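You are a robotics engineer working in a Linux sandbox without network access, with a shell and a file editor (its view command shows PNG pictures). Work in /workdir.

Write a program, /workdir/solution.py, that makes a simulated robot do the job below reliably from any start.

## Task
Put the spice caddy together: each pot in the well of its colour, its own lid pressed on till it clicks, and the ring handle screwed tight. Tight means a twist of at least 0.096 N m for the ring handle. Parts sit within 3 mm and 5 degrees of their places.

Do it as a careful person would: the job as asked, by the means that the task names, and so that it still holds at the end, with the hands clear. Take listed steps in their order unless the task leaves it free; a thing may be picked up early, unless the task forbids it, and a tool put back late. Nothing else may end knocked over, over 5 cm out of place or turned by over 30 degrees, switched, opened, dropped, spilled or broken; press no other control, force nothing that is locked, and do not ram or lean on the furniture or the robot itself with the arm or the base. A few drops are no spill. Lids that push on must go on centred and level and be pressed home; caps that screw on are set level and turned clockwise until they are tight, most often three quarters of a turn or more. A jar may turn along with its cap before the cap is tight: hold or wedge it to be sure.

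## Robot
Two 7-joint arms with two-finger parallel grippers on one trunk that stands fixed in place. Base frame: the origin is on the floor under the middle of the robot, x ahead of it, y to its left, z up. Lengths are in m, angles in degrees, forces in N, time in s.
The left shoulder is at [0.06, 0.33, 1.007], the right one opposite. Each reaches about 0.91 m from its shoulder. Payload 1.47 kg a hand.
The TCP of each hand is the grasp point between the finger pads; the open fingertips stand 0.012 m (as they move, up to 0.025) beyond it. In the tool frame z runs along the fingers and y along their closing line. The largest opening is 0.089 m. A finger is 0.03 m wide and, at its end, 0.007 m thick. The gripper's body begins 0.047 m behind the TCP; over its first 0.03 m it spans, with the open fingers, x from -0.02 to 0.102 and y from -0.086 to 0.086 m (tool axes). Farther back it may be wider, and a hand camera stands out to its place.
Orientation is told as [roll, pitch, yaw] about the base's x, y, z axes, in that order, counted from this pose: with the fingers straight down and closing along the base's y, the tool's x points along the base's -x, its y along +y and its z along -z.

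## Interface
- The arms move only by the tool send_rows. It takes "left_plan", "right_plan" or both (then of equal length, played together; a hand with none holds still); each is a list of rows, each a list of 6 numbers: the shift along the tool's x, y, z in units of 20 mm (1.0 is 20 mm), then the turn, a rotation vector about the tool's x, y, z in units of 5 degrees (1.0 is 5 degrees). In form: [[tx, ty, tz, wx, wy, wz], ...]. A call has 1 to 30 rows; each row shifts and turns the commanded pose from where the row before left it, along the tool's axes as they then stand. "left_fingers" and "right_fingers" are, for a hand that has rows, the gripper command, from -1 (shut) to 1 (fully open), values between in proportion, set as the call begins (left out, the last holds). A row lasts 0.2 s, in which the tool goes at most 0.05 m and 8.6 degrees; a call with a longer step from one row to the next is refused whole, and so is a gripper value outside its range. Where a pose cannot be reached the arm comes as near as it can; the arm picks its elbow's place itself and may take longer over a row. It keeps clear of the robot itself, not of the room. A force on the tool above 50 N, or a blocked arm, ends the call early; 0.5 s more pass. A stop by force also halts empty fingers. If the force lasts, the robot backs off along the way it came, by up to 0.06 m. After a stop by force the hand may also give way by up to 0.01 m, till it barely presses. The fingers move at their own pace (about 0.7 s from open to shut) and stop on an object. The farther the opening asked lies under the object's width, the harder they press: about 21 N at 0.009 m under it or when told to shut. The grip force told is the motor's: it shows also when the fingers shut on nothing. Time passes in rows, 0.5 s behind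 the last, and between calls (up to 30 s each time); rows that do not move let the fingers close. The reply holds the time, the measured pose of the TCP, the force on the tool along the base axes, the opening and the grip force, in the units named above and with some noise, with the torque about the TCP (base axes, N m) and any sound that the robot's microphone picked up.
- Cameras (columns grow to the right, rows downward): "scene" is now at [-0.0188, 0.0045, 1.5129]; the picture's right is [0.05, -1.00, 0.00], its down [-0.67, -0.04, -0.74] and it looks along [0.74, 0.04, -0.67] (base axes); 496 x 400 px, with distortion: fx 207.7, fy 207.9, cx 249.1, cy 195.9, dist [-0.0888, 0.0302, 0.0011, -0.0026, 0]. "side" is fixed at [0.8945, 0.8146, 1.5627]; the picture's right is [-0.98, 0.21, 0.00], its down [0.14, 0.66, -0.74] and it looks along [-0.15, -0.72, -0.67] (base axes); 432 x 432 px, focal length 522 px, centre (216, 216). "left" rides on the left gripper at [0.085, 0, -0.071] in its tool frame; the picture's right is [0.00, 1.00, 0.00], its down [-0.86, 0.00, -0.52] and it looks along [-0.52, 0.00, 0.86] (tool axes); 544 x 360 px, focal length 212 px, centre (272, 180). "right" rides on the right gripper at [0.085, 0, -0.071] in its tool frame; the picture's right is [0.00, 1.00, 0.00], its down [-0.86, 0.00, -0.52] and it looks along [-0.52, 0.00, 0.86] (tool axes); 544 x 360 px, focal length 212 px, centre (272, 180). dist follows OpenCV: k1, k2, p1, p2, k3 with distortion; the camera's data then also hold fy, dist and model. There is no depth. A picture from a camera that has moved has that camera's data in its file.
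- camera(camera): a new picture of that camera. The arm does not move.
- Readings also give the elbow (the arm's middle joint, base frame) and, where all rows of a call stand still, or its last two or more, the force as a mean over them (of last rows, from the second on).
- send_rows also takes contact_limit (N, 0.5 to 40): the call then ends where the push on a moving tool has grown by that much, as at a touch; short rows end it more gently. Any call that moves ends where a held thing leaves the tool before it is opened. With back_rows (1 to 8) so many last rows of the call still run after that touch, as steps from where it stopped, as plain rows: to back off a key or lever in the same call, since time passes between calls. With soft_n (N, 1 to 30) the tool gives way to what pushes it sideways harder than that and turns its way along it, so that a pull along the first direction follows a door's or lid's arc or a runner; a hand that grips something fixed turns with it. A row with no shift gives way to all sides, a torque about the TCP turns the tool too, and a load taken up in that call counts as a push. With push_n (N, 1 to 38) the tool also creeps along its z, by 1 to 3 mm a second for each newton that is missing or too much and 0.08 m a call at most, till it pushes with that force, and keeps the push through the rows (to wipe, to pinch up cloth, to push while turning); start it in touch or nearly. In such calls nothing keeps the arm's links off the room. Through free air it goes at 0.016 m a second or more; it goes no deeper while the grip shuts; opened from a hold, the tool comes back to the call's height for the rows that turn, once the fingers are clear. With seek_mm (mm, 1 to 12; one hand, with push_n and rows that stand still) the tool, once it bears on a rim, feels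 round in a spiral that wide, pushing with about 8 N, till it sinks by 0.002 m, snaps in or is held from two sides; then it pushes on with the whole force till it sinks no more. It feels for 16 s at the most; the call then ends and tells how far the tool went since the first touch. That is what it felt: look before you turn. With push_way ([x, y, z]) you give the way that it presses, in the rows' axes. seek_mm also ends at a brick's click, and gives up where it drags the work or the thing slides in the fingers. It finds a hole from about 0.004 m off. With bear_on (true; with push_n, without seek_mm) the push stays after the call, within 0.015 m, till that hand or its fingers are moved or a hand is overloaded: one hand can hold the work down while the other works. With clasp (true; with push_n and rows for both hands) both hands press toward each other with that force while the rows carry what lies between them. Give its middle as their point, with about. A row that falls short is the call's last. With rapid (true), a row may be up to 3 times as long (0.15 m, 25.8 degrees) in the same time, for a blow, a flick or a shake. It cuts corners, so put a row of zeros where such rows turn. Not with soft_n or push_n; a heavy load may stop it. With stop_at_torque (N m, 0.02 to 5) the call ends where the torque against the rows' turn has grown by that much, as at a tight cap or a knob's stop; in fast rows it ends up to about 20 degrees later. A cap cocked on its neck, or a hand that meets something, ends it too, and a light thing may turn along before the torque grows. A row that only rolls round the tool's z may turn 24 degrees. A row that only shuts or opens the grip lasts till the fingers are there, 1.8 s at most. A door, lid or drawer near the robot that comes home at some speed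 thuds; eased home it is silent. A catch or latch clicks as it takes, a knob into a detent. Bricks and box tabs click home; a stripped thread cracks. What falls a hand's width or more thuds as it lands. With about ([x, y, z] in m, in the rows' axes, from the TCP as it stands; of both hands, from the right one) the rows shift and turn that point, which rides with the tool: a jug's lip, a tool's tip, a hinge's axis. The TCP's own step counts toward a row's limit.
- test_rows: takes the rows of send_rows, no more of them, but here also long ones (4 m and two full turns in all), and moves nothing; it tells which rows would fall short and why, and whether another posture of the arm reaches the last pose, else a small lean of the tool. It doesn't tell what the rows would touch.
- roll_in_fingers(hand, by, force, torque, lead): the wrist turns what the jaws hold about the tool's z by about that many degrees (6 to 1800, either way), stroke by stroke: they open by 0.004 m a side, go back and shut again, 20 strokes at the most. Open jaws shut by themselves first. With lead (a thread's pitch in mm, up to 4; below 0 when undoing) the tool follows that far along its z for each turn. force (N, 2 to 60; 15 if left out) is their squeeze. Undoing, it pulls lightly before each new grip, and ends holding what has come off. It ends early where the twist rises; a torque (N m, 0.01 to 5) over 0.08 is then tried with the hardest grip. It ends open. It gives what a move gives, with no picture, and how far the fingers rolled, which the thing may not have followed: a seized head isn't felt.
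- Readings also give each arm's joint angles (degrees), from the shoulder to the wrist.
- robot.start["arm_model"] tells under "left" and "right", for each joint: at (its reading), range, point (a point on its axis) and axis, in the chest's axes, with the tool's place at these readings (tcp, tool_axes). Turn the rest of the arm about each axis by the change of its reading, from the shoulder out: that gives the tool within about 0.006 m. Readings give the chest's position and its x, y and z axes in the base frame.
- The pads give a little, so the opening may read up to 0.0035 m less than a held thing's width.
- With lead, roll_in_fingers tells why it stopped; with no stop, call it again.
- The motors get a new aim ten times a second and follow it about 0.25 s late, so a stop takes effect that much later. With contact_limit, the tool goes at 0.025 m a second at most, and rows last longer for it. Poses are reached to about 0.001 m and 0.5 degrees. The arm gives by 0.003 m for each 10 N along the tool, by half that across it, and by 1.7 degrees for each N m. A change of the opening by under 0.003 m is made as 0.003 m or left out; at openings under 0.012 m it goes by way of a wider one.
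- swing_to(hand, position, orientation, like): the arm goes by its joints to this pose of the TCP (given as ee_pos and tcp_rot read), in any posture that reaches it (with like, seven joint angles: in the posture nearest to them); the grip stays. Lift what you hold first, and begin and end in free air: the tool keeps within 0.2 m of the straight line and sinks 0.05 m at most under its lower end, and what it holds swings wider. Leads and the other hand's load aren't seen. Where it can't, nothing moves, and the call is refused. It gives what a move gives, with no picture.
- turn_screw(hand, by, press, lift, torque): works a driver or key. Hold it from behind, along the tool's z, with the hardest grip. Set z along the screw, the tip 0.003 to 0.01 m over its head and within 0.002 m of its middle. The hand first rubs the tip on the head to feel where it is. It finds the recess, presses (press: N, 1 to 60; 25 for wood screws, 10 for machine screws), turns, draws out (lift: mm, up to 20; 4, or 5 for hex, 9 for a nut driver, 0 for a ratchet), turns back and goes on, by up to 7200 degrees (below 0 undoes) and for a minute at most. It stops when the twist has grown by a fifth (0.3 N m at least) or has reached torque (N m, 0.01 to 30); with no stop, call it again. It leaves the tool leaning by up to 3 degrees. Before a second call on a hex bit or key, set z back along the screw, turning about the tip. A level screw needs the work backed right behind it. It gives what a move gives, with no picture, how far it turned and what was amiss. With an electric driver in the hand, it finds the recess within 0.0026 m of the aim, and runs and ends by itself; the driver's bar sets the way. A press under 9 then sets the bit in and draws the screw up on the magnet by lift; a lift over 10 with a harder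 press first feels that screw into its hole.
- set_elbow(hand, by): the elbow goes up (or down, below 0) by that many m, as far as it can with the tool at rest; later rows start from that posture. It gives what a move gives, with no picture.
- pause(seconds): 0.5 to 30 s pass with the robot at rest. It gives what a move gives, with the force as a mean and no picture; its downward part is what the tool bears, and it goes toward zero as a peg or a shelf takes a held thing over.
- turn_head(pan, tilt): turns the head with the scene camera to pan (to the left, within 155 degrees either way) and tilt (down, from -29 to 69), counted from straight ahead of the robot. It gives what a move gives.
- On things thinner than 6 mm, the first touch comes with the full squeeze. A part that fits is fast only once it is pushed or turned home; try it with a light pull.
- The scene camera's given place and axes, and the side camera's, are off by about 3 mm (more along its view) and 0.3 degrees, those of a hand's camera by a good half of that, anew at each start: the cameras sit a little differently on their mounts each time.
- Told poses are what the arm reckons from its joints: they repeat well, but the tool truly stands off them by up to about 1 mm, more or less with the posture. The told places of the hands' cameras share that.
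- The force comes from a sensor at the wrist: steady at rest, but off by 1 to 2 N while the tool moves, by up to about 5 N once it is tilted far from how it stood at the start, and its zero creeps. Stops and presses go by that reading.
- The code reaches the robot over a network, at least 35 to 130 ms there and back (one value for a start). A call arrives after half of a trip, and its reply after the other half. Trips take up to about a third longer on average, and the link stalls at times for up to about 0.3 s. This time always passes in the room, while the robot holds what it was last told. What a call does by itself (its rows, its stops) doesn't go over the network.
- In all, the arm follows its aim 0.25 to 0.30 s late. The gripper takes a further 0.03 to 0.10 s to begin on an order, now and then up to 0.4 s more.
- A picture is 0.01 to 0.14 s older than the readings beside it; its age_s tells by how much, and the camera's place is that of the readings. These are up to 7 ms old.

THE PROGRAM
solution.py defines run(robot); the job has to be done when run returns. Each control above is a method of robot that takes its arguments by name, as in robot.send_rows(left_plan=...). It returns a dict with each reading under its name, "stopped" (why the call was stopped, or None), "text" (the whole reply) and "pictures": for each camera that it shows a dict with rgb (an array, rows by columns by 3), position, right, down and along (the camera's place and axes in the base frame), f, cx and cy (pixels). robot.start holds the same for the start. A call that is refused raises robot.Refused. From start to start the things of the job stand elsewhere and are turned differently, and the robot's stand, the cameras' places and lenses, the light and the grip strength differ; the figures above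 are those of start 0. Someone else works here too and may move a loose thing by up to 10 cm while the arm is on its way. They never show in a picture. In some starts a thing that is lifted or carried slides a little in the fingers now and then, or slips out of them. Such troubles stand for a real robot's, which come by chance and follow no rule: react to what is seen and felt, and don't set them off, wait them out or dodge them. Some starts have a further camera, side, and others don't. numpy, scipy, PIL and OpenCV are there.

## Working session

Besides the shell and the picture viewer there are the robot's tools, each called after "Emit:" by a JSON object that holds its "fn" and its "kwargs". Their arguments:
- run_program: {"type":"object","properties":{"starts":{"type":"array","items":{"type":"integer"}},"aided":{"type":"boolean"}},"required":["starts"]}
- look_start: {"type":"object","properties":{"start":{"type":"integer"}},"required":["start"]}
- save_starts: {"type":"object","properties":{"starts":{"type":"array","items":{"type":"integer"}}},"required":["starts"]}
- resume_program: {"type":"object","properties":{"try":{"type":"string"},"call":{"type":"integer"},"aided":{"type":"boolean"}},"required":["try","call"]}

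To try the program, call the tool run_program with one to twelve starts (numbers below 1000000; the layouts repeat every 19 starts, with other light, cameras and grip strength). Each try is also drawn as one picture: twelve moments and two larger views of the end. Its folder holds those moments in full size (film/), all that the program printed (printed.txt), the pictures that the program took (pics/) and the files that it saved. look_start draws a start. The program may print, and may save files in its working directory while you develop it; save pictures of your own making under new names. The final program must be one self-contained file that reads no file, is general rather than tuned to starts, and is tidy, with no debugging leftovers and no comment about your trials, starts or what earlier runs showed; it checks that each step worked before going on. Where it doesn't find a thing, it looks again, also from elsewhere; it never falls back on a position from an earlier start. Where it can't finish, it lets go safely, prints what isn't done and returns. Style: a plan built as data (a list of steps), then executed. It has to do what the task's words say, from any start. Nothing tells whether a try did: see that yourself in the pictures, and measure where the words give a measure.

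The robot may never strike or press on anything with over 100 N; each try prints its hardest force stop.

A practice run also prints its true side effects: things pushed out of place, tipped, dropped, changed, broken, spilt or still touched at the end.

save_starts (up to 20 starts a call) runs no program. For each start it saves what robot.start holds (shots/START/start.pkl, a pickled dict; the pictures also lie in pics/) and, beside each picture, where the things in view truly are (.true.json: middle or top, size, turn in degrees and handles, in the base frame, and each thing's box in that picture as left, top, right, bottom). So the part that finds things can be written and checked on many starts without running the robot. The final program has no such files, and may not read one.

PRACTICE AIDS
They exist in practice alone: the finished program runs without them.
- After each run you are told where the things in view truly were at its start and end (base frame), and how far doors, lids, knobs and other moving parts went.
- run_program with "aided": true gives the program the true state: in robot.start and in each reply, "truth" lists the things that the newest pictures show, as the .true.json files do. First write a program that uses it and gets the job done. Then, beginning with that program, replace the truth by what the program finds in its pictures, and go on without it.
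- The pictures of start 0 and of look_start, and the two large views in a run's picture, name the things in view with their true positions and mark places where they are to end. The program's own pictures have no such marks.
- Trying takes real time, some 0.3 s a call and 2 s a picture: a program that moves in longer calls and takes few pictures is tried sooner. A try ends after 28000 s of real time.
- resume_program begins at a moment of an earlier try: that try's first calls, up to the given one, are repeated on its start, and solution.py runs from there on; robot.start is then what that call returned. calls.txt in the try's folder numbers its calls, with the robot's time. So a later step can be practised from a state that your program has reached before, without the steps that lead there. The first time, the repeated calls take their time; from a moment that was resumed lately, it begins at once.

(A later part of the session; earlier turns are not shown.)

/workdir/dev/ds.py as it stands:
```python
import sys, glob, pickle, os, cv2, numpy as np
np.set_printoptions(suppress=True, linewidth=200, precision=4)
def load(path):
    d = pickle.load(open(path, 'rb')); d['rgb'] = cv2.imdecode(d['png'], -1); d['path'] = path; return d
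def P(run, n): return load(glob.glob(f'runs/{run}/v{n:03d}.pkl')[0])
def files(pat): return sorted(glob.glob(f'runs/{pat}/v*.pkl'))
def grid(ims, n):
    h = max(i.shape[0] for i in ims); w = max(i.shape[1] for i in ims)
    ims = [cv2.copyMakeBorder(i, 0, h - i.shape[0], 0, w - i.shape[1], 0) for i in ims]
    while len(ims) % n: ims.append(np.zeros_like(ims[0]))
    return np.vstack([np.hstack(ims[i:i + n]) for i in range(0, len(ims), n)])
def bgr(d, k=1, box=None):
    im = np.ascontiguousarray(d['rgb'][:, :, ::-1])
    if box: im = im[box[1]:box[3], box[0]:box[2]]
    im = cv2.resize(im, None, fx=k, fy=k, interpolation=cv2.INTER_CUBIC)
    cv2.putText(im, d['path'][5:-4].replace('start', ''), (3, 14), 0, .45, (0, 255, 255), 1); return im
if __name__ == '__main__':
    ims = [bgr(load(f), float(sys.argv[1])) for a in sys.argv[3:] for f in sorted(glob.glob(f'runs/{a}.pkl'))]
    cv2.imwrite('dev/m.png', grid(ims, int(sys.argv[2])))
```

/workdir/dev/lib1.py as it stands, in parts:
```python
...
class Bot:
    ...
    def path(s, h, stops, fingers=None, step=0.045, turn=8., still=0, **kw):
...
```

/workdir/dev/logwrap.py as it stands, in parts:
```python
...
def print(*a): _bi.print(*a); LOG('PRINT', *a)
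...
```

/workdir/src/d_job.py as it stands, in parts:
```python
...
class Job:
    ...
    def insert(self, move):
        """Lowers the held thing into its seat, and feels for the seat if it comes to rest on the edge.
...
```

Emit:
{"fn": "run_program", "kwargs": {"starts": [1,4,8,10,13,16], "aided": true}}

```text
start 1: the program ran to its end; ended at 574 s after 261 calls; force stops 0; side effects: none; picture: runs/034_start1/film.png
truly, at the start (base frame, m): caddy plate middle [0.68, -0.059, 0.758], turned -89.0 degrees; red spice pot middle [0.606, 0.225, 0.77], turned -68.0 degrees; green spice pot middle [0.786, 0.222, 0.77], turned -67.0 degrees; blue spice pot middle [0.584, 0.078, 0.77], turned -102.0 degrees; white spice pot middle [0.67, 0.126, 0.77], turned -73.0 degrees; ring handle middle [0.743, -0.228, 0.757], turned -139.0 degrees; red pot lid middle [0.577, -0.208, 0.769], turned -78.0 degrees; green pot lid middle [0.768, -0.347, 0.769], turned 118.0 degrees; blue pot lid middle [0.64, -0.298, 0.769], turned -98.0 degrees; white pot lid middle [0.558, -0.323, 0.769], turned 89.0 degrees; plain brass plate middle [0.75, -0.51, 0.76], turned 0.0 degrees
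truly, at the end (base frame, m): caddy plate middle [0.677, -0.055, 0.758], turned -94.0 degrees; red spice pot middle [0.644, -0.018, 0.774], turned 21.0 degrees; green spice pot middle [0.64, -0.088, 0.774], turned -97.0 degrees; blue spice pot middle [0.71, -0.093, 0.774], turned -107.0 degrees; white spice pot middle [0.715, -0.023, 0.774], turned -78.0 degrees; ring handle middle [0.743, -0.228, 0.757], turned -139.0 degrees; red pot lid middle [0.577, -0.208, 0.769], turned -78.0 degrees; green pot lid middle [0.768, -0.347, 0.769], turned 118.0 degrees; blue pot lid middle [0.64, -0.298, 0.769], turned -98.0 degrees; white pot lid middle [0.558, -0.323, 0.769], turned 89.0 degrees; water jug middle [0.65, 0.6, 0.855], turned -160.0 degrees; plain brass plate middle [0.75, -0.51, 0.76], turned 0.0 degrees
put the white pot in its well: the right arm stopped: stopped in row 8 (right hand): the held thing left the tool; the commanded pose is now the measured one
put the white pot in its well: the left arm stopped: stopped in row 4 (left hand): the held thing left the tool; the commanded pose is now the measured one
put the red pot in its well: the red pot is the other way up
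put the red pot in its well: the red pot is not where it was
pots done

start 4: the program ran to its end; ended at 379 s after 187 calls; force stops 0; side effects: none; picture: runs/034_start4/film.png
truly, at the start (base frame, m): caddy plate middle [0.706, 0.059, 0.758], turned -101.0 degrees; red spice pot middle [0.553, 0.301, 0.77], turned -76.0 degrees; green spice pot middle [0.823, 0.274, 0.77], turned -86.0 degrees; blue spice pot middle [0.555, 0.136, 0.77], turned -108.0 degrees; white spice pot middle [0.744, 0.231, 0.77], turned -85.0 degrees; ring handle middle [0.75, -0.147, 0.757], turned 54.0 degrees; red pot lid middle [0.632, -0.133, 0.769], turned -127.0 degrees; green pot lid middle [0.541, -0.21, 0.769], turned 92.0 degrees; blue pot lid middle [0.621, -0.247, 0.769], turned 43.0 degrees; white pot lid middle [0.705, -0.258, 0.769], turned 84.0 degrees; plain brass plate middle [0.75, -0.41, 0.76], turned 0.0 degrees
truly, at the end (base frame, m): caddy plate middle [0.706, 0.059, 0.758], turned -101.0 degrees; red spice pot middle [0.678, 0.101, 0.774], turned -72.0 degrees; green spice pot middle [0.665, 0.031, 0.774], turned -86.0 degrees; blue spice pot middle [0.734, 0.017, 0.774], turned -123.0 degrees; white spice pot middle [0.747, 0.086, 0.774], turned -145.0 degrees; ring handle middle [0.75, -0.147, 0.757], turned 54.0 degrees; red pot lid middle [0.632, -0.133, 0.769], turned -127.0 degrees; green pot lid middle [0.541, -0.21, 0.769], turned 92.0 degrees; blue pot lid middle [0.621, -0.247, 0.769], turned 43.0 degrees; white pot lid middle [0.705, -0.258, 0.769], turned 84.0 degrees; water jug middle [0.65, 0.7, 0.855], turned -160.0 degrees; plain brass plate middle [0.75, -0.41, 0.76], turned 0.0 degrees
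put the red pot in its well: the red pot is the other way up
put the red pot in its well: the left arm does not reach that far
pots done

start 8: the program ran to its end; ended at 363 s after 171 calls; force stops 0; side effects: none; picture: runs/034_start8/film.png
truly, at the start (base frame, m): caddy plate middle [0.688, 0.057, 0.758], turned -94.0 degrees; red spice pot middle [0.613, 0.33, 0.77], turned -73.0 degrees; green spice pot middle [0.814, 0.311, 0.77], turned -118.0 degrees; blue spice pot middle [0.589, 0.253, 0.77], turned -98.0 degrees; white spice pot middle [0.7, 0.2, 0.77], turned -89.0 degrees; ring handle middle [0.74, -0.132, 0.757], turned -157.0 degrees; red pot lid middle [0.557, -0.117, 0.769], turned 170.0 degrees; green pot lid middle [0.747, -0.251, 0.769], turned -104.0 degrees; blue pot lid middle [0.644, -0.254, 0.769], turned -18.0 degrees; white pot lid middle [0.56, -0.249, 0.769], turned 49.0 degrees
truly, at the end (base frame, m): caddy plate middle [0.683, 0.058, 0.758], turned -98.0 degrees; red spice pot middle [0.653, 0.098, 0.774], turned -92.0 degrees; green spice pot middle [0.642, 0.028, 0.774], turned 159.0 degrees; blue spice pot middle [0.713, 0.018, 0.774], turned -146.0 degrees; white spice pot middle [0.723, 0.088, 0.774], turned -153.0 degrees; ring handle middle [0.74, -0.132, 0.757], turned -157.0 degrees; red pot lid middle [0.557, -0.117, 0.769], turned 170.0 degrees; green pot lid middle [0.747, -0.251, 0.769], turned -104.0 degrees; blue pot lid middle [0.644, -0.254, 0.769], turned -18.0 degrees; white pot lid middle [0.56, -0.249, 0.769], turned 49.0 degrees; water jug middle [0.65, 0.7, 0.855], turned -160.0 degrees; plain brass plate middle [0.75, -0.41, 0.76], turned 0.0 degrees
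put the green pot in its well: the green pot is the other way up
pots done

start 10: the program ran to its end; ended at 376 s after 185 calls; force stops 0; side effects: none; picture: runs/034_start10/film.png
truly, at the start (base frame, m): caddy plate middle [0.756, 0.058, 0.758], turned -81.0 degrees; red spice pot middle [0.569, 0.288, 0.77], turned -112.0 degrees; green spice pot middle [0.65, 0.307, 0.77], turned -88.0 degrees; blue spice pot middle [0.59, 0.104, 0.77], turned -83.0 degrees; white spice pot middle [0.734, 0.204, 0.77], turned -66.0 degrees; ring handle middle [0.743, -0.092, 0.757], turned 170.0 degrees; red pot lid middle [0.619, -0.107, 0.769], turned -107.0 degrees; green pot lid middle [0.723, -0.196, 0.769], turned -6.0 degrees; blue pot lid middle [0.635, -0.24, 0.769], turned 74.0 degrees; white pot lid middle [0.542, -0.261, 0.769], turned -86.0 degrees; water jug middle [0.65, 0.7, 0.855], turned -160.0 degrees
truly, at the end (base frame, m): caddy plate middle [0.756, 0.058, 0.758], turned -81.0 degrees; red spice pot middle [0.716, 0.088, 0.774], turned -127.0 degrees; green spice pot middle [0.727, 0.017, 0.774], turned -118.0 degrees; blue spice pot middle [0.797, 0.029, 0.774], turned -158.0 degrees; white spice pot middle [0.785, 0.099, 0.774], turned -112.0 degrees; ring handle middle [0.743, -0.092, 0.757], turned 170.0 degrees; red pot lid middle [0.619, -0.107, 0.769], turned -107.0 degrees; green pot lid middle [0.723, -0.196, 0.769], turned -6.0 degrees; blue pot lid middle [0.635, -0.24, 0.769], turned 74.0 degrees; white pot lid middle [0.542, -0.261, 0.769], turned -86.0 degrees; water jug middle [0.65, 0.7, 0.855], turned -160.0 degrees; plain brass plate middle [0.75, -0.41, 0.76], turned 0.0 degrees
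put the blue pot in its well: the blue pot is the other way up
put the blue pot in its well: the fingers met something on the way to the blue pot
pots done

start 13: the program ran to its end; ended at 362 s after 178 calls; force stops 0; side effects: none; picture: runs/034_start13/film.png
truly, at the start (base frame, m): caddy plate middle [0.666, 0.055, 0.758], turned -99.0 degrees; red spice pot middle [0.584, 0.289, 0.77], turned -57.0 degrees; green spice pot middle [0.807, 0.224, 0.77], turned -50.0 degrees; blue spice pot middle [0.603, 0.196, 0.77], turned -98.0 degrees; white spice pot middle [0.701, 0.231, 0.77], turned -79.0 degrees; ring handle middle [0.781, -0.137, 0.757], turned 139.0 degrees; red pot lid middle [0.583, -0.144, 0.769], turned 5.0 degrees; green pot lid middle [0.544, -0.256, 0.769], turned -13.0 degrees; blue pot lid middle [0.68, -0.124, 0.769], turned 138.0 degrees; white pot lid middle [0.661, -0.241, 0.769], turned -41.0 degrees
truly, at the end (base frame, m): caddy plate middle [0.666, 0.055, 0.758], turned -99.0 degrees; red spice pot middle [0.636, 0.096, 0.774], turned -71.0 degrees; green spice pot middle [0.626, 0.025, 0.774], turned -36.0 degrees; blue spice pot middle [0.696, 0.015, 0.774], turned -98.0 degrees; white spice pot middle [0.707, 0.085, 0.774], turned -138.0 degrees; ring handle middle [0.781, -0.137, 0.757], turned 139.0 degrees; red pot lid middle [0.583, -0.144, 0.769], turned 5.0 degrees; green pot lid middle [0.544, -0.256, 0.769], turned -13.0 degrees; blue pot lid middle [0.68, -0.124, 0.769], turned 138.0 degrees; white pot lid middle [0.661, -0.241, 0.769], turned -41.0 degrees; water jug middle [0.65, 0.7, 0.855], turned -160.0 degrees; plain brass plate middle [0.75, -0.41, 0.76], turned 0.0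 degrees
put the blue pot in its well: the blue pot is the other way up
pots done

start 16: the program crashed; ended at 1631 s after 502 calls; force stops 0; side effects: none; picture: runs/034_start16/film.png
truly, at the start (base frame, m): caddy plate middle [0.703, 0.088, 0.758], turned -76.0 degrees; red spice pot middle [0.571, 0.337, 0.77], turned -94.0 degrees; green spice pot middle [0.823, 0.253, 0.77], turned -82.0 degrees; blue spice pot middle [0.696, 0.328, 0.77], turned -96.0 degrees; white spice pot middle [0.725, 0.245, 0.77], turned -65.0 degrees; ring handle middle [0.745, -0.19, 0.757], turned 146.0 degrees; red pot lid middle [0.733, -0.093, 0.769], turned -93.0 degrees; green pot lid middle [0.539, -0.061, 0.769], turned 72.0 degrees; blue pot lid middle [0.64, -0.153, 0.769], turned 144.0 degrees; white pot lid middle [0.551, -0.163, 0.769], turned -126.0 degrees; water jug middle [0.65, 0.75, 0.855], turned -160.0 degrees
truly, at the end (base frame, m): caddy plate middle [0.703, 0.088, 0.758], turned -76.0 degrees; red spice pot middle [0.66, 0.113, 0.774], turned -109.0 degrees; green spice pot middle [0.825, 0.225, 0.775], turned 75.0 degrees; blue spice pot middle [0.747, 0.062, 0.774], turned -111.0 degrees; white spice pot middle [0.729, 0.131, 0.774], turned -125.0 degrees; ring handle middle [0.745, -0.19, 0.757], turned 146.0 degrees; red pot lid middle [0.733, -0.093, 0.769], turned -93.0 degrees; green pot lid middle [0.539, -0.061, 0.769], turned 72.0 degrees; blue pot lid middle [0.64, -0.153, 0.769], turned 144.0 degrees; white pot lid middle [0.551, -0.163, 0.769], turned -126.0 degrees; plain brass plate middle [0.75, -0.36, 0.76], turned 0.0 degrees
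the green pot is nowhere to be seen
Traceback (most recent call last):
  File "solution.py", line 1655, in run
    try: _run(_Spy(robot))
         ~~~~^^^^^^^^^^^^^
  File "solution.py", line 1728, in _run
    left = carry_out(job, PLAN[:5]) + carry_out(job, PLAN[-1:])
           ~~~~~~~~~^^^^^^^^^^^^^^^
  File "solution.py", line 1596, in carry_out
    step.action(job, *step.parts)
    ~~~~~~~~~~~^^^^^^^^^^^^^^^^^^
  File "solution.py", line 1650, in action
    def action(*a): LOG('=====', step.what); return step.action(*a)
                                                    ~~~~~~~~~~~^^^^
  File "solution.py", line 1414, in seat_pot
    move = self.take(name)
  File "solution.py", line 1383, in take
    thing = self.find(name)
  File "solution.py", line 1103, in find
    return self.search_for(name)
           ~~~~~~~~~~~~~~~^^^^^^
  File "solution.py", line 1690, in _logged_search
    t = _search_for(self, name); w = name.split()
  File "solution.py", line 1111, in search_for
    views = [self.look_from(arm, x + dx, y + dy, 0.26) for dx, dy in SEARCH_SIDES]
             ~~~~~~~~~~~~~~^^^^^^^^^^^^^^^^^^^^^^^^^^^
  File "solution.py", line 1072, in look_from
    self.travel(arm, pose, WIDE)
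    ~~~~~~~~~~~^^^^^^^^^^^^^^^^^
  File "solution.py", line 1244, in travel
    self.pass_over(arm, goal, opening)
    ~~~~~~~~~~~~~~^^^^^^^^^^^^^^^^^^^^
  File "solution.py", line 1263, in pass_over
    arm.glide([*ends, goal], step=0.03 if arm.load else 0.045, opening=opening)
    ~~~~~~~~~^^^^^^^^^^^^^^^^^^^^^^^^^^^^^^^^^^^^^^^^^^^^^^^^^^^^^^^^^^^^^^^^^^
  File "solution.py", line 882, in glide
    self.move(stops, still=1, **options)
    ~~~~~~~~~^^^^^^^^^^^^^^^^^^^^^^^^^^^
  File "solution.py", line 867, in move
    reply = self.send(rows[first:first + 30], **options)
  File "solution.py", line 856, in send
    return self.call("send_rows", **{f"{self.side}_plan": rows}, **options)
           ~~~~~~~~~^^^^^^^^^^^^^^^^^^^^^^^^^^^^^^^^^^^^^^^^^^^^^^^^^^^^^^^
  File "solution.py", line 846, in call
    reply = getattr(self.robot, control)(**arguments)
  File "solution.py", line 1643, in f
    if _time.time() - s.t0 > 2400: raise RuntimeError('dev time cap')
                                   ^^^^^^^^^^^^^^^^^^^^^^^^^^^^^^^^^^
RuntimeError: dev time cap
```

```bash
cd /workdir; sh dev/sum $(cd runs; ls -d 034*) | cut -c1-150 | awk '/^##/{n=0} {n++; if(n<24) print}'
```

```text
## 034_start1
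12:DROP flipping red pot
16:   PICK red pot left cost 8.0 w=0.05 spin 0.0 tilt 55 roll 0 head -15 -> tilt -35 roll -0 head 60 lean 90 at [0.615 0.183 0.775]
30:   PICK red pot left cost 18.3 w=0.05 spin 0 tilt 35 roll 0 head 60 -> tilt -38 roll 0 head 60 lean 163 at [0.622 0.195 0.796]
50:DROP flipped True
110:PRINT put the white pot in its well: the right arm stopped: stopped in row 8 (right hand): the held thing left the tool; the commanded pose is now
143:   V finds [(0.54, [682, 12, 780]), (0.54, [682, 12, 780])]
144:   V SEARCH white pot tilt 17 [682.  12. 780.]  [(17, [1.3, 0.7, 1.5])]
145:   PICK white pot left cost 3.0 w=0.05 spin 0 tilt 0 roll -3 head -83 -> tilt 17 roll 0 head -15 lean 0 at [0.7  0.1  0.75]
156:PRINT put the white pot in its well: the left arm stopped: stopped in row 4 (left hand): the held thing left the tool; the commanded pose is now t
192:   V finds [(0.49, [682, 8, 777]), (0.48, [682, 8, 777])]
193:   V SEARCH white pot tilt 14 [682.   8. 777.]  [(14, [-0.1, -0.8, 0.0])]
194:   PICK white pot right cost 3.4 w=0.05 spin 0 tilt 14 roll -1 head 77 -> tilt 0 roll 0 head 30 lean 0 at [0.625 0.075 0.75 ]
248:PRINT put the red pot in its well: the red pot is the other way up
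255:   PICK red pot left cost 9.6 w=0.05 spin 0 tilt 55 roll 0 head 0 -> tilt -35 roll 0 head 45 lean 90 at [0.639 0.114 0.776]
269:   PICK red pot right cost 3.7 w=0.05 spin 0 tilt 56 roll -0 head 45 -> tilt -34 roll 0 head 150 lean 0 at [0.625 0.1   0.75 ]
293:PRINT put the red pot in its well: the red pot is not where it was
358:PRINT pots done
## 034_start10
12:DROP flipping blue pot
16:   PICK blue pot left cost 8.1 w=0.05 spin 0.0 tilt 55 roll 0 head -30 -> tilt -35 roll -0 head -105 lean 90 at [0.63  0.144 0.776]
30:   PICK blue pot left cost 15.0 w=0.05 spin 0 tilt 46 roll 0 head -105 -> tilt -27 roll 0 head -60 lean 163 at [0.597 0.105 0.796]
51:DROP flipped True
71:PRINT put the blue pot in its well: the blue pot is the other way up
78:   PICK blue pot right cost 10.1 w=0.05 spin 0 tilt 55 roll 0 head 45 -> tilt -35 roll 0 head 150 lean 90 at [0.583 0.135 0.775]
93:   PICK blue pot left cost 2.8 w=0.05 spin 0 tilt -22 roll 0 head -30 -> tilt 51 roll 0 head -30 lean 17 at [0.595 0.053 0.755]
123:PRINT put the blue pot in its well: the fingers met something on the way to the blue pot
253:PRINT pots done
## 034_start13
12:DROP flipping blue pot
16:   PICK blue pot left cost 9.1 w=0.05 spin 0.0 tilt 55 roll 0 head 0 -> tilt -35 roll 0 head -150 lean 90 at [0.642 0.21  0.776]
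30:   PICK blue pot left cost 13.8 w=0.05 spin 0 tilt -29 roll -0 head 30 -> tilt 44 roll 0 head 15 lean 163 at [0.631 0.202 0.796]
51:DROP flipped True
82:PRINT put the blue pot in its well: the blue pot is the other way up
89:   PICK blue pot right cost 11.1 w=0.05 spin 0 tilt 55 roll 0 head 45 -> tilt -35 roll 0 head 165 lean 90 at [0.581 0.18  0.775]
104:   PICK blue pot left cost 3.1 w=0.05 spin 0 tilt -22 roll 0 head -15 -> tilt 51 roll 0 head 0 lean 17 at [0.594 0.2   0.755]
244:PRINT pots done
## 034_start16
12:DROP flipping green pot
16:   PICK green pot left cost 9.2 w=0.05 spin 0.0 tilt 55 roll 0 head 15 -> tilt -35 roll 0 head -135 lean 90 at [0.639 0.264 0.775]
20:PRINT flip the green pot is not where it was
39:   PICK green pot left cost 21.8 w=0.05 spin 0.0 tilt 55 roll 0 head 0 -> tilt -35 roll 0 head -135 lean 90 at [0.814 0.214 0.776]
54:   PICK green pot left cost 8.7 w=0.05 spin 0 tilt 22 roll -0 head 45 -> tilt 22 roll 0 head -0 lean 90 at [0.82  0.225 0.776]
68:   PICK green pot left cost 6.3 w=0.05 spin 0 tilt 22 roll -0 head 0 -> tilt 22 roll 0 head -0 lean 90 at [0.845 0.2   0.776]
82:   PICK green pot left cost 6.0 w=0.05 spin 0 tilt 22 roll -0 head 0 -> tilt 22 roll 0 head -0 lean 90 at [0.845 0.225 0.776]
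96:   PICK green pot left cost 6.4 w=0.05 spin 0 tilt 22 roll -0 head -0 -> tilt 22 roll 0 head -45 lean 90 at [0.839 0.211 0.776]
110:   PICK green pot left cost 7.4 w=0.05 spin 0 tilt 22 roll -0 head -45 -> tilt 22 roll 0 head 15 lean 90 at [0.819 0.205 0.776]
124:   PICK green pot left cost 6.6 w=0.05 spin 0 tilt 22 roll -0 head 15 -> tilt 22 roll 0 head -15 lean 90 at [0.844 0.22  0.776]
138:   PICK green pot left cost 8.4 w=0.05 spin 0 tilt 22 roll -0 head -15 -> tilt 22 roll 0 head -15 lean 90 at [0.844 0.22  0.776]
156:DROP flipped False
286:   V finds []
293:   V finds []
300:   V finds []
308:   V finds []
309:PRINT put the green pot in its well: the green pot is nowhere to be seen
346:   V finds []
353:   V finds []
360:   V finds []
370:   V finds []
371:PRINT put the green pot in its well: the green pot is nowhere to be seen
## 034_start4
12:DROP flipping red pot
16:   PICK red pot left cost 7.3 w=0.05 spin 0.0 tilt 55 roll 0 head 0 -> tilt -35 roll 0 head 60 lean 90 at [0.615 0.233 0.776]
30:   PICK red pot left cost 14.3 w=0.05 spin 0 tilt 46 roll 0 head 60 -> tilt -27 roll 0 head -45 lean 163 at [0.621 0.229 0.796]
50:DROP flipped True
128:PRINT put the red pot in its well: the red pot is the other way up
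135:   PICK red pot left cost 9.4 w=0.05 spin 0 tilt 55 roll 0 head 0 -> tilt -35 roll 0 head 45 lean 90 at [0.639 0.214 0.776]
146:PRINT put the red pot in its well: the left arm does not reach that far
167:   V finds [(0.55, [620, 231, 769]), (0.55, [620, 231, 769])]
168:   V SEARCH red pot tilt 180 [620. 231. 770.] rests [(180, [0.9, -0.2, 0.0])]
169:   PICK red pot left cost 9.6 w=0.05 spin 0 tilt 55 roll -0 head -30 -> tilt -35 roll 0 head 45 lean 90 at [0.639 0.214 0.776]
183:   PICK red pot left cost 4.0 w=0.05 spin 0 tilt 56 roll -0 head 45 -> tilt -17 roll 0 head -15 lean 17 at [0.656 0.198 0.755]
258:PRINT pots done
## 034_start8
12:DROP flipping green pot
16:   PICK green pot left cost 12.6 w=0.05 spin 0.0 tilt 55 roll 0 head 0 -> tilt -35 roll 0 head 75 lean 90 at [0.695 0.281 0.776]
31:   PICK green pot left cost 15.2 w=0.05 spin 0 tilt 35 roll 0 head 75 -> tilt -38 roll 0 head 75 lean 163 at [0.698 0.294 0.796]
51:DROP flipped True
162:PRINT put the green pot in its well: the green pot is the other way up
169:   PICK green pot left cost 9.1 w=0.05 spin 0 tilt 55 roll -0 head -15 -> tilt -35 roll 0 head 45 lean 90 at [0.639 0.289 0.775]
183:   PICK green pot left cost 7.1 w=0.05 spin 0 tilt 56 roll -0 head 45 -> tilt -34 roll 0 head 45 lean 0 at [0.625 0.275 0.75 ]
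234:PRINT pots done
```

```bash
cd /workdir && cat > dev/platemove.py <<'E'
import sys; sys.path.insert(0,'dev')
from ds import *
for r in sorted(glob.glob('runs/'+sys.argv[1])):
    last=None
    for f in sorted(glob.glob(r+'/v*.pkl')):
        d=pickle.load(open(f,'rb')); t=[x for x in d['truth'] if x['name']=='caddy plate']
        if not t: continue
        c=np.r_[t[0]['centre'][:2],t[0]['yaw']/1000]
        if last is not None and (np.linalg.norm((c-last)[:2])>.0019 or abs(c-last)[2]>.0015): print(f[5:-4],'since',lf[-7:-4],(c-last)*1e3,lw,'->',d['who'])
        last=c; lf=f; lw=d['who']
E
python3 dev/platemove.py '034*'; python3 dev/platemove.py '02[789]*'
```

```text
034_start1/v177 since 168 [-3.  4. -5.] insert<seat_pot<action -> seat_pot<action
034_start8/v166 since 157 [-6.  1. -4.] insert<seat_pot<action -> seat_pot<action
027_start1/v055 since 048 [-2.  2. -2.] insert<seat_pot<action -> seat_pot<action
027_start11/v234 since 215 [3. 6. 0.] sight_seat<insert<start_handle -> look_from<survey<find
027_start14/v320 since 284 [-8. -3.  0.] sight_seat<insert<start_handle -> look_from<survey<find
027_start17/v213 since 201 [-3.  1.  1.] sight_seat<insert<start_handle -> look_from<survey<find
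```

```bash
cd /workdir && cat dev/lg; sh dev/lg 2>/dev/null | head -0; f(){ awk -v a=$2 -v b=$3 '/^[0-9]+ /{n=$1} n>=a&&n<=b' runs/$1/log.txt | sed 's/ J \[[^]]*\]//' | cut -c1-230; }; f 034_start1 165 177; echo; f 034_start8 154 166; echo; f 034_start10 88 93; python3 dev/ds.py .8 3 '034_start16/v20[0-9]' '034_start16/v21[0-9]'; grep -n 'camera\|V f' runs/034_start16/log.txt | sed -n '/^27[0-9]/,/^30[0-9]/p' | cut -c1-170
```

```text
#!/bin/bash
sed -E "s/j=\[[^]]*\]//; s/go (left|right) \[[^]]*\]//; s/'push_way': \[[^]]*\],?//; s/the force on the tool changed by as much as was asked.*got/contact/; s/'size': \[[^]]*\], //g" $1 | cut -c1-${2:-260}
165 rest<insert<seat_pot r t=384.7 [714.3, -21.3, 822.6] [-0.2, 31.1, -120.2] F [-0.4, -0.3, -1.9] Mz -0.02 o 0.0504   
166 lower<insert<seat_pot r t=387.7 [715.1, -22.5, 795.6] [0.0, 31.1, -120.1] F [-0.4, -0.8, 0.6] Mz -0.02 o 0.0504 {'contact_limit': 8} ["stopped in row 12 (right hand): the force on the tool changed by as much as was asked; the 
167 bear<insert<seat_pot r t=389.1 [715.1, -22.5, 795.6] [0.0, 31.1, -120.1] F [-0.4, -0.5, 0.7] Mz -0.02 o 0.0504   
168 camera right insert<seat_pot<action 
   V in_hand white pot  m=0.60 err [1.3, 1.3, 3.0] tilt 0
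169 insert<seat_pot<action r t=406.5 [715.9, -23.0, 795.5] [0.2, 31.3, -119.7] F [-1.0, -0.2, 5.9] Mz -0.03 o 0.0504 {'push_n': 8, 'seek_mm': 4} ['the right tool went since the first touch: [0.0008, -0.0004, -0.0001]'] 
170 bear<insert<seat_pot r t=407.9 [715.5, -23.3, 795.5] [0.2, 31.3, -119.7] F [0.9, 0.7, 2.9] Mz 0.0 o 0.0504   
171 bear<insert<seat_pot r t=409.3 [715.5, -23.4, 795.5] [0.2, 31.3, -119.7] F [0.7, 0.9, 3.0] Mz -0.01 o 0.0504   
172 bear<insert<seat_pot r t=410.6 [715.5, -23.4, 795.5] [0.1, 31.2, -119.7] F [-0.5, 0.0, 2.6] Mz -0.01 o 0.0504   
173 bear<insert<seat_pot r t=412.0 [715.5, -23.4, 795.5] [0.1, 31.2, -119.7] F [0.2, 0.3, 0.8] Mz -0.01 o 0.0504   
174 fingers<let_go<seat_pot r t=412.9 [715.4, -23.3, 794.3] [0.1, 31.2, -120.2] F [-0.3, -0.4, 0.2] Mz -0.01 o 0.0624 {'fingers': 0.4}  
175 glide<rise<let_go r t=414.1 [715.3, -23.0, 865.3] [0.1, 31.2, -120.2] F [0.1, 0.0, -0.3] Mz 0.02 o 0.0628   
176 fingers<seat_pot<action r t=415.1 [715.3, -22.9, 865.2] [0.1, 31.2, -120.2] F [0.0, -0.3, 0.0] Mz 0.01 o 0.0888 {'fingers': 1.0}  
177 camera right seat_pot<action 
   V refit_plate plate stands m=0.53 err [1.6, 0.8, 0.0] yaw -0.7 tilt 0
   V refine white pot stands m=0.47 err [1.6, 1.0, 0.0] tilt 0
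===== put the red pot in its well

154 rest<insert<seat_pot l t=322.2 [650.9, 26.6, 832.7] [0.0, 31.0, 135.4] F [-0.9, 0.1, -1.0] Mz 0.04 o 0.0504   
155 lower<insert<seat_pot l t=325.3 [650.7, 26.5, 806.5] [0.1, 30.9, 135.5] F [-2.3, 0.5, -0.3] Mz 0.04 o 0.0504 {'contact_limit': 8} ["stopped in row 12 (left hand): the force on the tool changed by as much as was asked; the comm
156 bear<insert<seat_pot l t=326.8 [650.8, 26.4, 806.8] [0.0, 31.0, 135.4] F [-2.6, 0.7, 2.0] Mz 0.04 o 0.0504   
157 camera left insert<seat_pot<action 
   V in_hand green pot  m=0.40 err [0.8, 1.8, -0.6] tilt 3
158 insert<seat_pot<action l t=344.2 [642.4, 28.9, 803.0] [-0.6, 31.8, 136.5] F [6.1, -2.5, 6.5] Mz 0.06 o 0.0504 {'push_n': 8, 'seek_mm': 4} ['the left tool went since the first touch: [-0.0079, 0.0025, -0.0034]'] 
159 bear<insert<seat_pot l t=345.7 [641.6, 29.4, 802.8] [-0.6, 31.6, 136.6] F [5.5, -1.4, 3.8] Mz -0.02 o 0.0504   
160 bear<insert<seat_pot l t=347.2 [641.5, 29.4, 802.8] [-0.6, 31.6, 136.6] F [5.2, -1.4, 3.8] Mz -0.01 o 0.0504   
161 bear<insert<seat_pot l t=348.7 [641.0, 30.0, 802.7] [-0.5, 31.5, 136.7] F [5.0, -1.8, 2.9] Mz 0.0 o 0.0504   
162 fingers<let_go<seat_pot l t=350.6 [641.0, 30.0, 802.7] [-0.5, 31.5, 136.7] F [-0.7, 0.0, 0.6] Mz 0.03 o 0.0629 {'fingers': 0.4}  
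163 glide<rise<let_go l t=351.9 [637.8, 30.0, 869.3] [-0.2, 30.7, 136.8] F [-0.8, -0.1, 0.7] Mz 0.04 o 0.0629   
164 glide<rise<let_go l t=353.0 [643.4, 28.8, 872.7] [-0.6, 31.8, 136.6] F [-0.9, 0.2, 0.6] Mz 0.03 o 0.0629   
165 fingers<seat_pot<action l t=354.3 [643.3, 28.8, 872.7] [-0.6, 31.8, 136.6] F [-0.7, 0.0, 0.7] Mz 0.03 o 0.0889 {'fingers': 1.0}  
166 camera left seat_pot<action 
   V refit_plate plate stands m=0.59 err [0.5, 1.2, 0.0] yaw 0.2 tilt 0
   V refine green pot stands m=0.61 err [0.8, 1.3, 0.0] tilt 0
===== draw the hands back

88 camera right look_from<survey<find 
   V found {'plate': [755, 59], 'white pot': [733, 205], 'red pot': [568, 290], 'handle': [742, -91], 'green pot': [649, 309], 'blue pot': [593, 55], 'white lid': [542, -259], 'blue lid': [634, -238], 'green lid': [723, -195]}
   PICK blue pot left cost 0.7 w=0.05 spin 0.0 tilt 31 roll 0 head -30 -> tilt 31 roll 0 head -15 lean 0 at [0.795 0.03  0.754]
89 glide<park<travel r t=208.3 [470.8, -440.3, 1070.3] [0.2, 30.7, -179.7] F [-0.3, 0.4, -0.2] Mz -0.03 o 0.0889   cpu=3.3
90 glide<travel<pick l t=211.7 [591.2, 55.8, 847.1] [0.1, 31.0, 149.9] F [-0.3, 0.0, -0.5] Mz 0.01 o 0.0889 {'fingers': 1.0}  
91 camera left sight<pick<take 
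   V refine blue pot stands m=0.67 err [-0.0, 0.2, 0.0] tilt 0
92 glide<pick<take l t=213.4 [591.2, 55.4, 836.9] [0.1, 31.0, 150.0] F [-0.3, -0.5, -0.1] Mz 0.05 o 0.0635 {'fingers': 0.44}  cpu=0.6
93 lower<pick<take l t=215.8 [592.0, 55.0, 805.4] [-0.2, 31.4, 149.8] F [-0.1, 0.7, 1.6] Mz 0.01 o 0.0638 {'contact_limit': 8} ["stopped in row 9 (left hand): the force on the tool changed by as much as was asked; the commanded po
PRINT put the blue pot in its well: the fingers met something on the way to the blue pot
270:   V found {'plate': [701, 85], 'blue lid': [639, -154], 'green lid': [538, -62], 'white lid': [550, -165], 'red lid': [732, -94]}
273:201 camera left look_from<survey<find 
274:   V found {'plate': [703, 87], 'red lid': [733, -94], 'blue lid': [639, -155], 'handle': [743, -194], 'white lid': [550, -165]}
277:204 camera right look_from<survey<find 
278:   V found {'plate': [703, 85], 'blue lid': [640, -155], 'red lid': [733, -94], 'white lid': [551, -165], 'handle': [744, -190]}
281:207 camera left look_from<search_for<find 
283:209 camera left look_from<search_for<find 
285:211 camera left look_from<search_for<find 
286:   V finds []
288:213 camera left look_from<search_for<find 
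290:215 camera left look_from<search_for<find 
292:217 camera left look_from<search_for<find 
293:   V finds []
295:219 camera left look_from<search_for<find 
297:221 camera left look_from<search_for<find 
299:223 camera left look_from<search_for<find 
300:   V finds []
```

```bash
cd /workdir && python3 dev/ds.py .9 3 '034_start16/v20[179]' '034_start16/v21[19]' '034_start16/v22[13]' '034_start10/v091' '034_start10/v09[4-9]'; f(){ awk -v a=$2 -v b=$3 '/^[0-9]+ /{n=$1} n>=a&&n<=b' runs/$1/log.txt | cut -c1-250; }; f 034_start10 92 104
```

```text
92 glide<pick<take l t=213.4 [591.2, 55.4, 836.9] [0.1, 31.0, 150.0] F [-0.3, -0.5, -0.1] Mz 0.05 o 0.0635 J [21, 22, 6, 126, -2, 1, -2] {'fingers': 0.44}  cpu=0.6
93 lower<pick<take l t=215.8 [592.0, 55.0, 805.4] [-0.2, 31.4, 149.8] F [-0.1, 0.7, 1.6] Mz 0.01 o 0.0638 J [22, 27, 4, 126, -2, -4, -2] {'contact_limit': 8} ["stopped in row 9 (left hand): the force on the tool changed by as much as was asked; the c
PRINT put the blue pot in its well: the fingers met something on the way to the blue pot
94 glide<rise<free_hand l t=217.0 [591.1, 55.3, 884.9] [0.1, 31.0, 150.0] F [-0.3, 0.1, -0.1] Mz 0.01 o 0.0635 J [19, 16, 8, 125, -1, 8, -3]   
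95 glide<rise<free_hand r t=218.0 [470.9, -440.0, 1070.3] [0.2, 30.7, -179.7] F [-0.1, 0.6, 0.0] Mz -0.04 o 0.0889 J [-7, -33, -10, 141, 4, 42, -20]   
===== put the blue pot in its well
96 glide<park<travel l t=221.2 [469.1, 439.6, 1070.2] [0.2, 31.0, -179.8] F [-0.2, -0.3, 0.4] Mz 0.03 o 0.0635 J [-5, -33, -11, 141, 3, 42, -18]   
97 glide<travel<look_from r t=224.1 [568.0, -119.7, 1047.3] [0.3, 27.9, -179.8] F [-0.3, 0.4, -0.1] Mz -0.03 o 0.0889 J [-5, -5, 30, 118, -14, 42, 34] {'fingers': 1.0}  
98 camera right look_from<survey<find 
   V found {'plate': [756, 59], 'white pot': [733, 205], 'red pot': [568, 290], 'handle': [742, -91], 'blue pot': [617, 102], 'white lid': [542, -258], 'blue lid': [635, -238], 'green lid': [723, -196]}
   PICK blue pot left cost 0.8 w=0.05 spin 0.0 tilt 31 roll 0 head -15 -> tilt 31 roll 0 head -15 lean 0 at [0.796 0.029 0.754]
99 glide<park<travel r t=230.3 [469.5, -440.2, 1070.4] [-0.1, 30.8, 180.0] F [-0.1, 0.7, 0.0] Mz -0.05 o 0.0889 J [-7, -33, -10, 141, 4, 42, -19]   cpu=3.4
100 glide<travel<pick l t=233.8 [616.3, 101.6, 846.4] [0.0, 31.2, 165.0] F [-0.1, -0.3, -0.3] Mz 0.03 o 0.0889 J [17, 22, 2, 123, -35, 5, 38] {'fingers': 1.0}  
101 camera left sight<pick<take 
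   V refine blue pot stands m=0.65 err [-1.2, 0.1, 0.0] tilt 0
102 glide<pick<take l t=235.5 [614.6, 100.9, 836.5] [-0.1, 31.0, 165.0] F [-0.3, -0.4, 0.1] Mz 0.04 o 0.0635 J [18, 23, 1, 123, -36, 4, 39] {'fingers': 0.44}  cpu=0.7
103 lower<pick<take l t=238.1 [615.8, 100.8, 792.4] [-0.1, 31.0, 165.0] F [-0.1, -0.2, 0.4] Mz 0.02 o 0.0635 J [26, 29, -8, 122, -39, -2, 44] {'contact_limit': 8}  
104 camera left sight<pick<take 
   V refine blue pot stands m=0.55 err [-0.9, 0.0, 0.0] tilt 0
```

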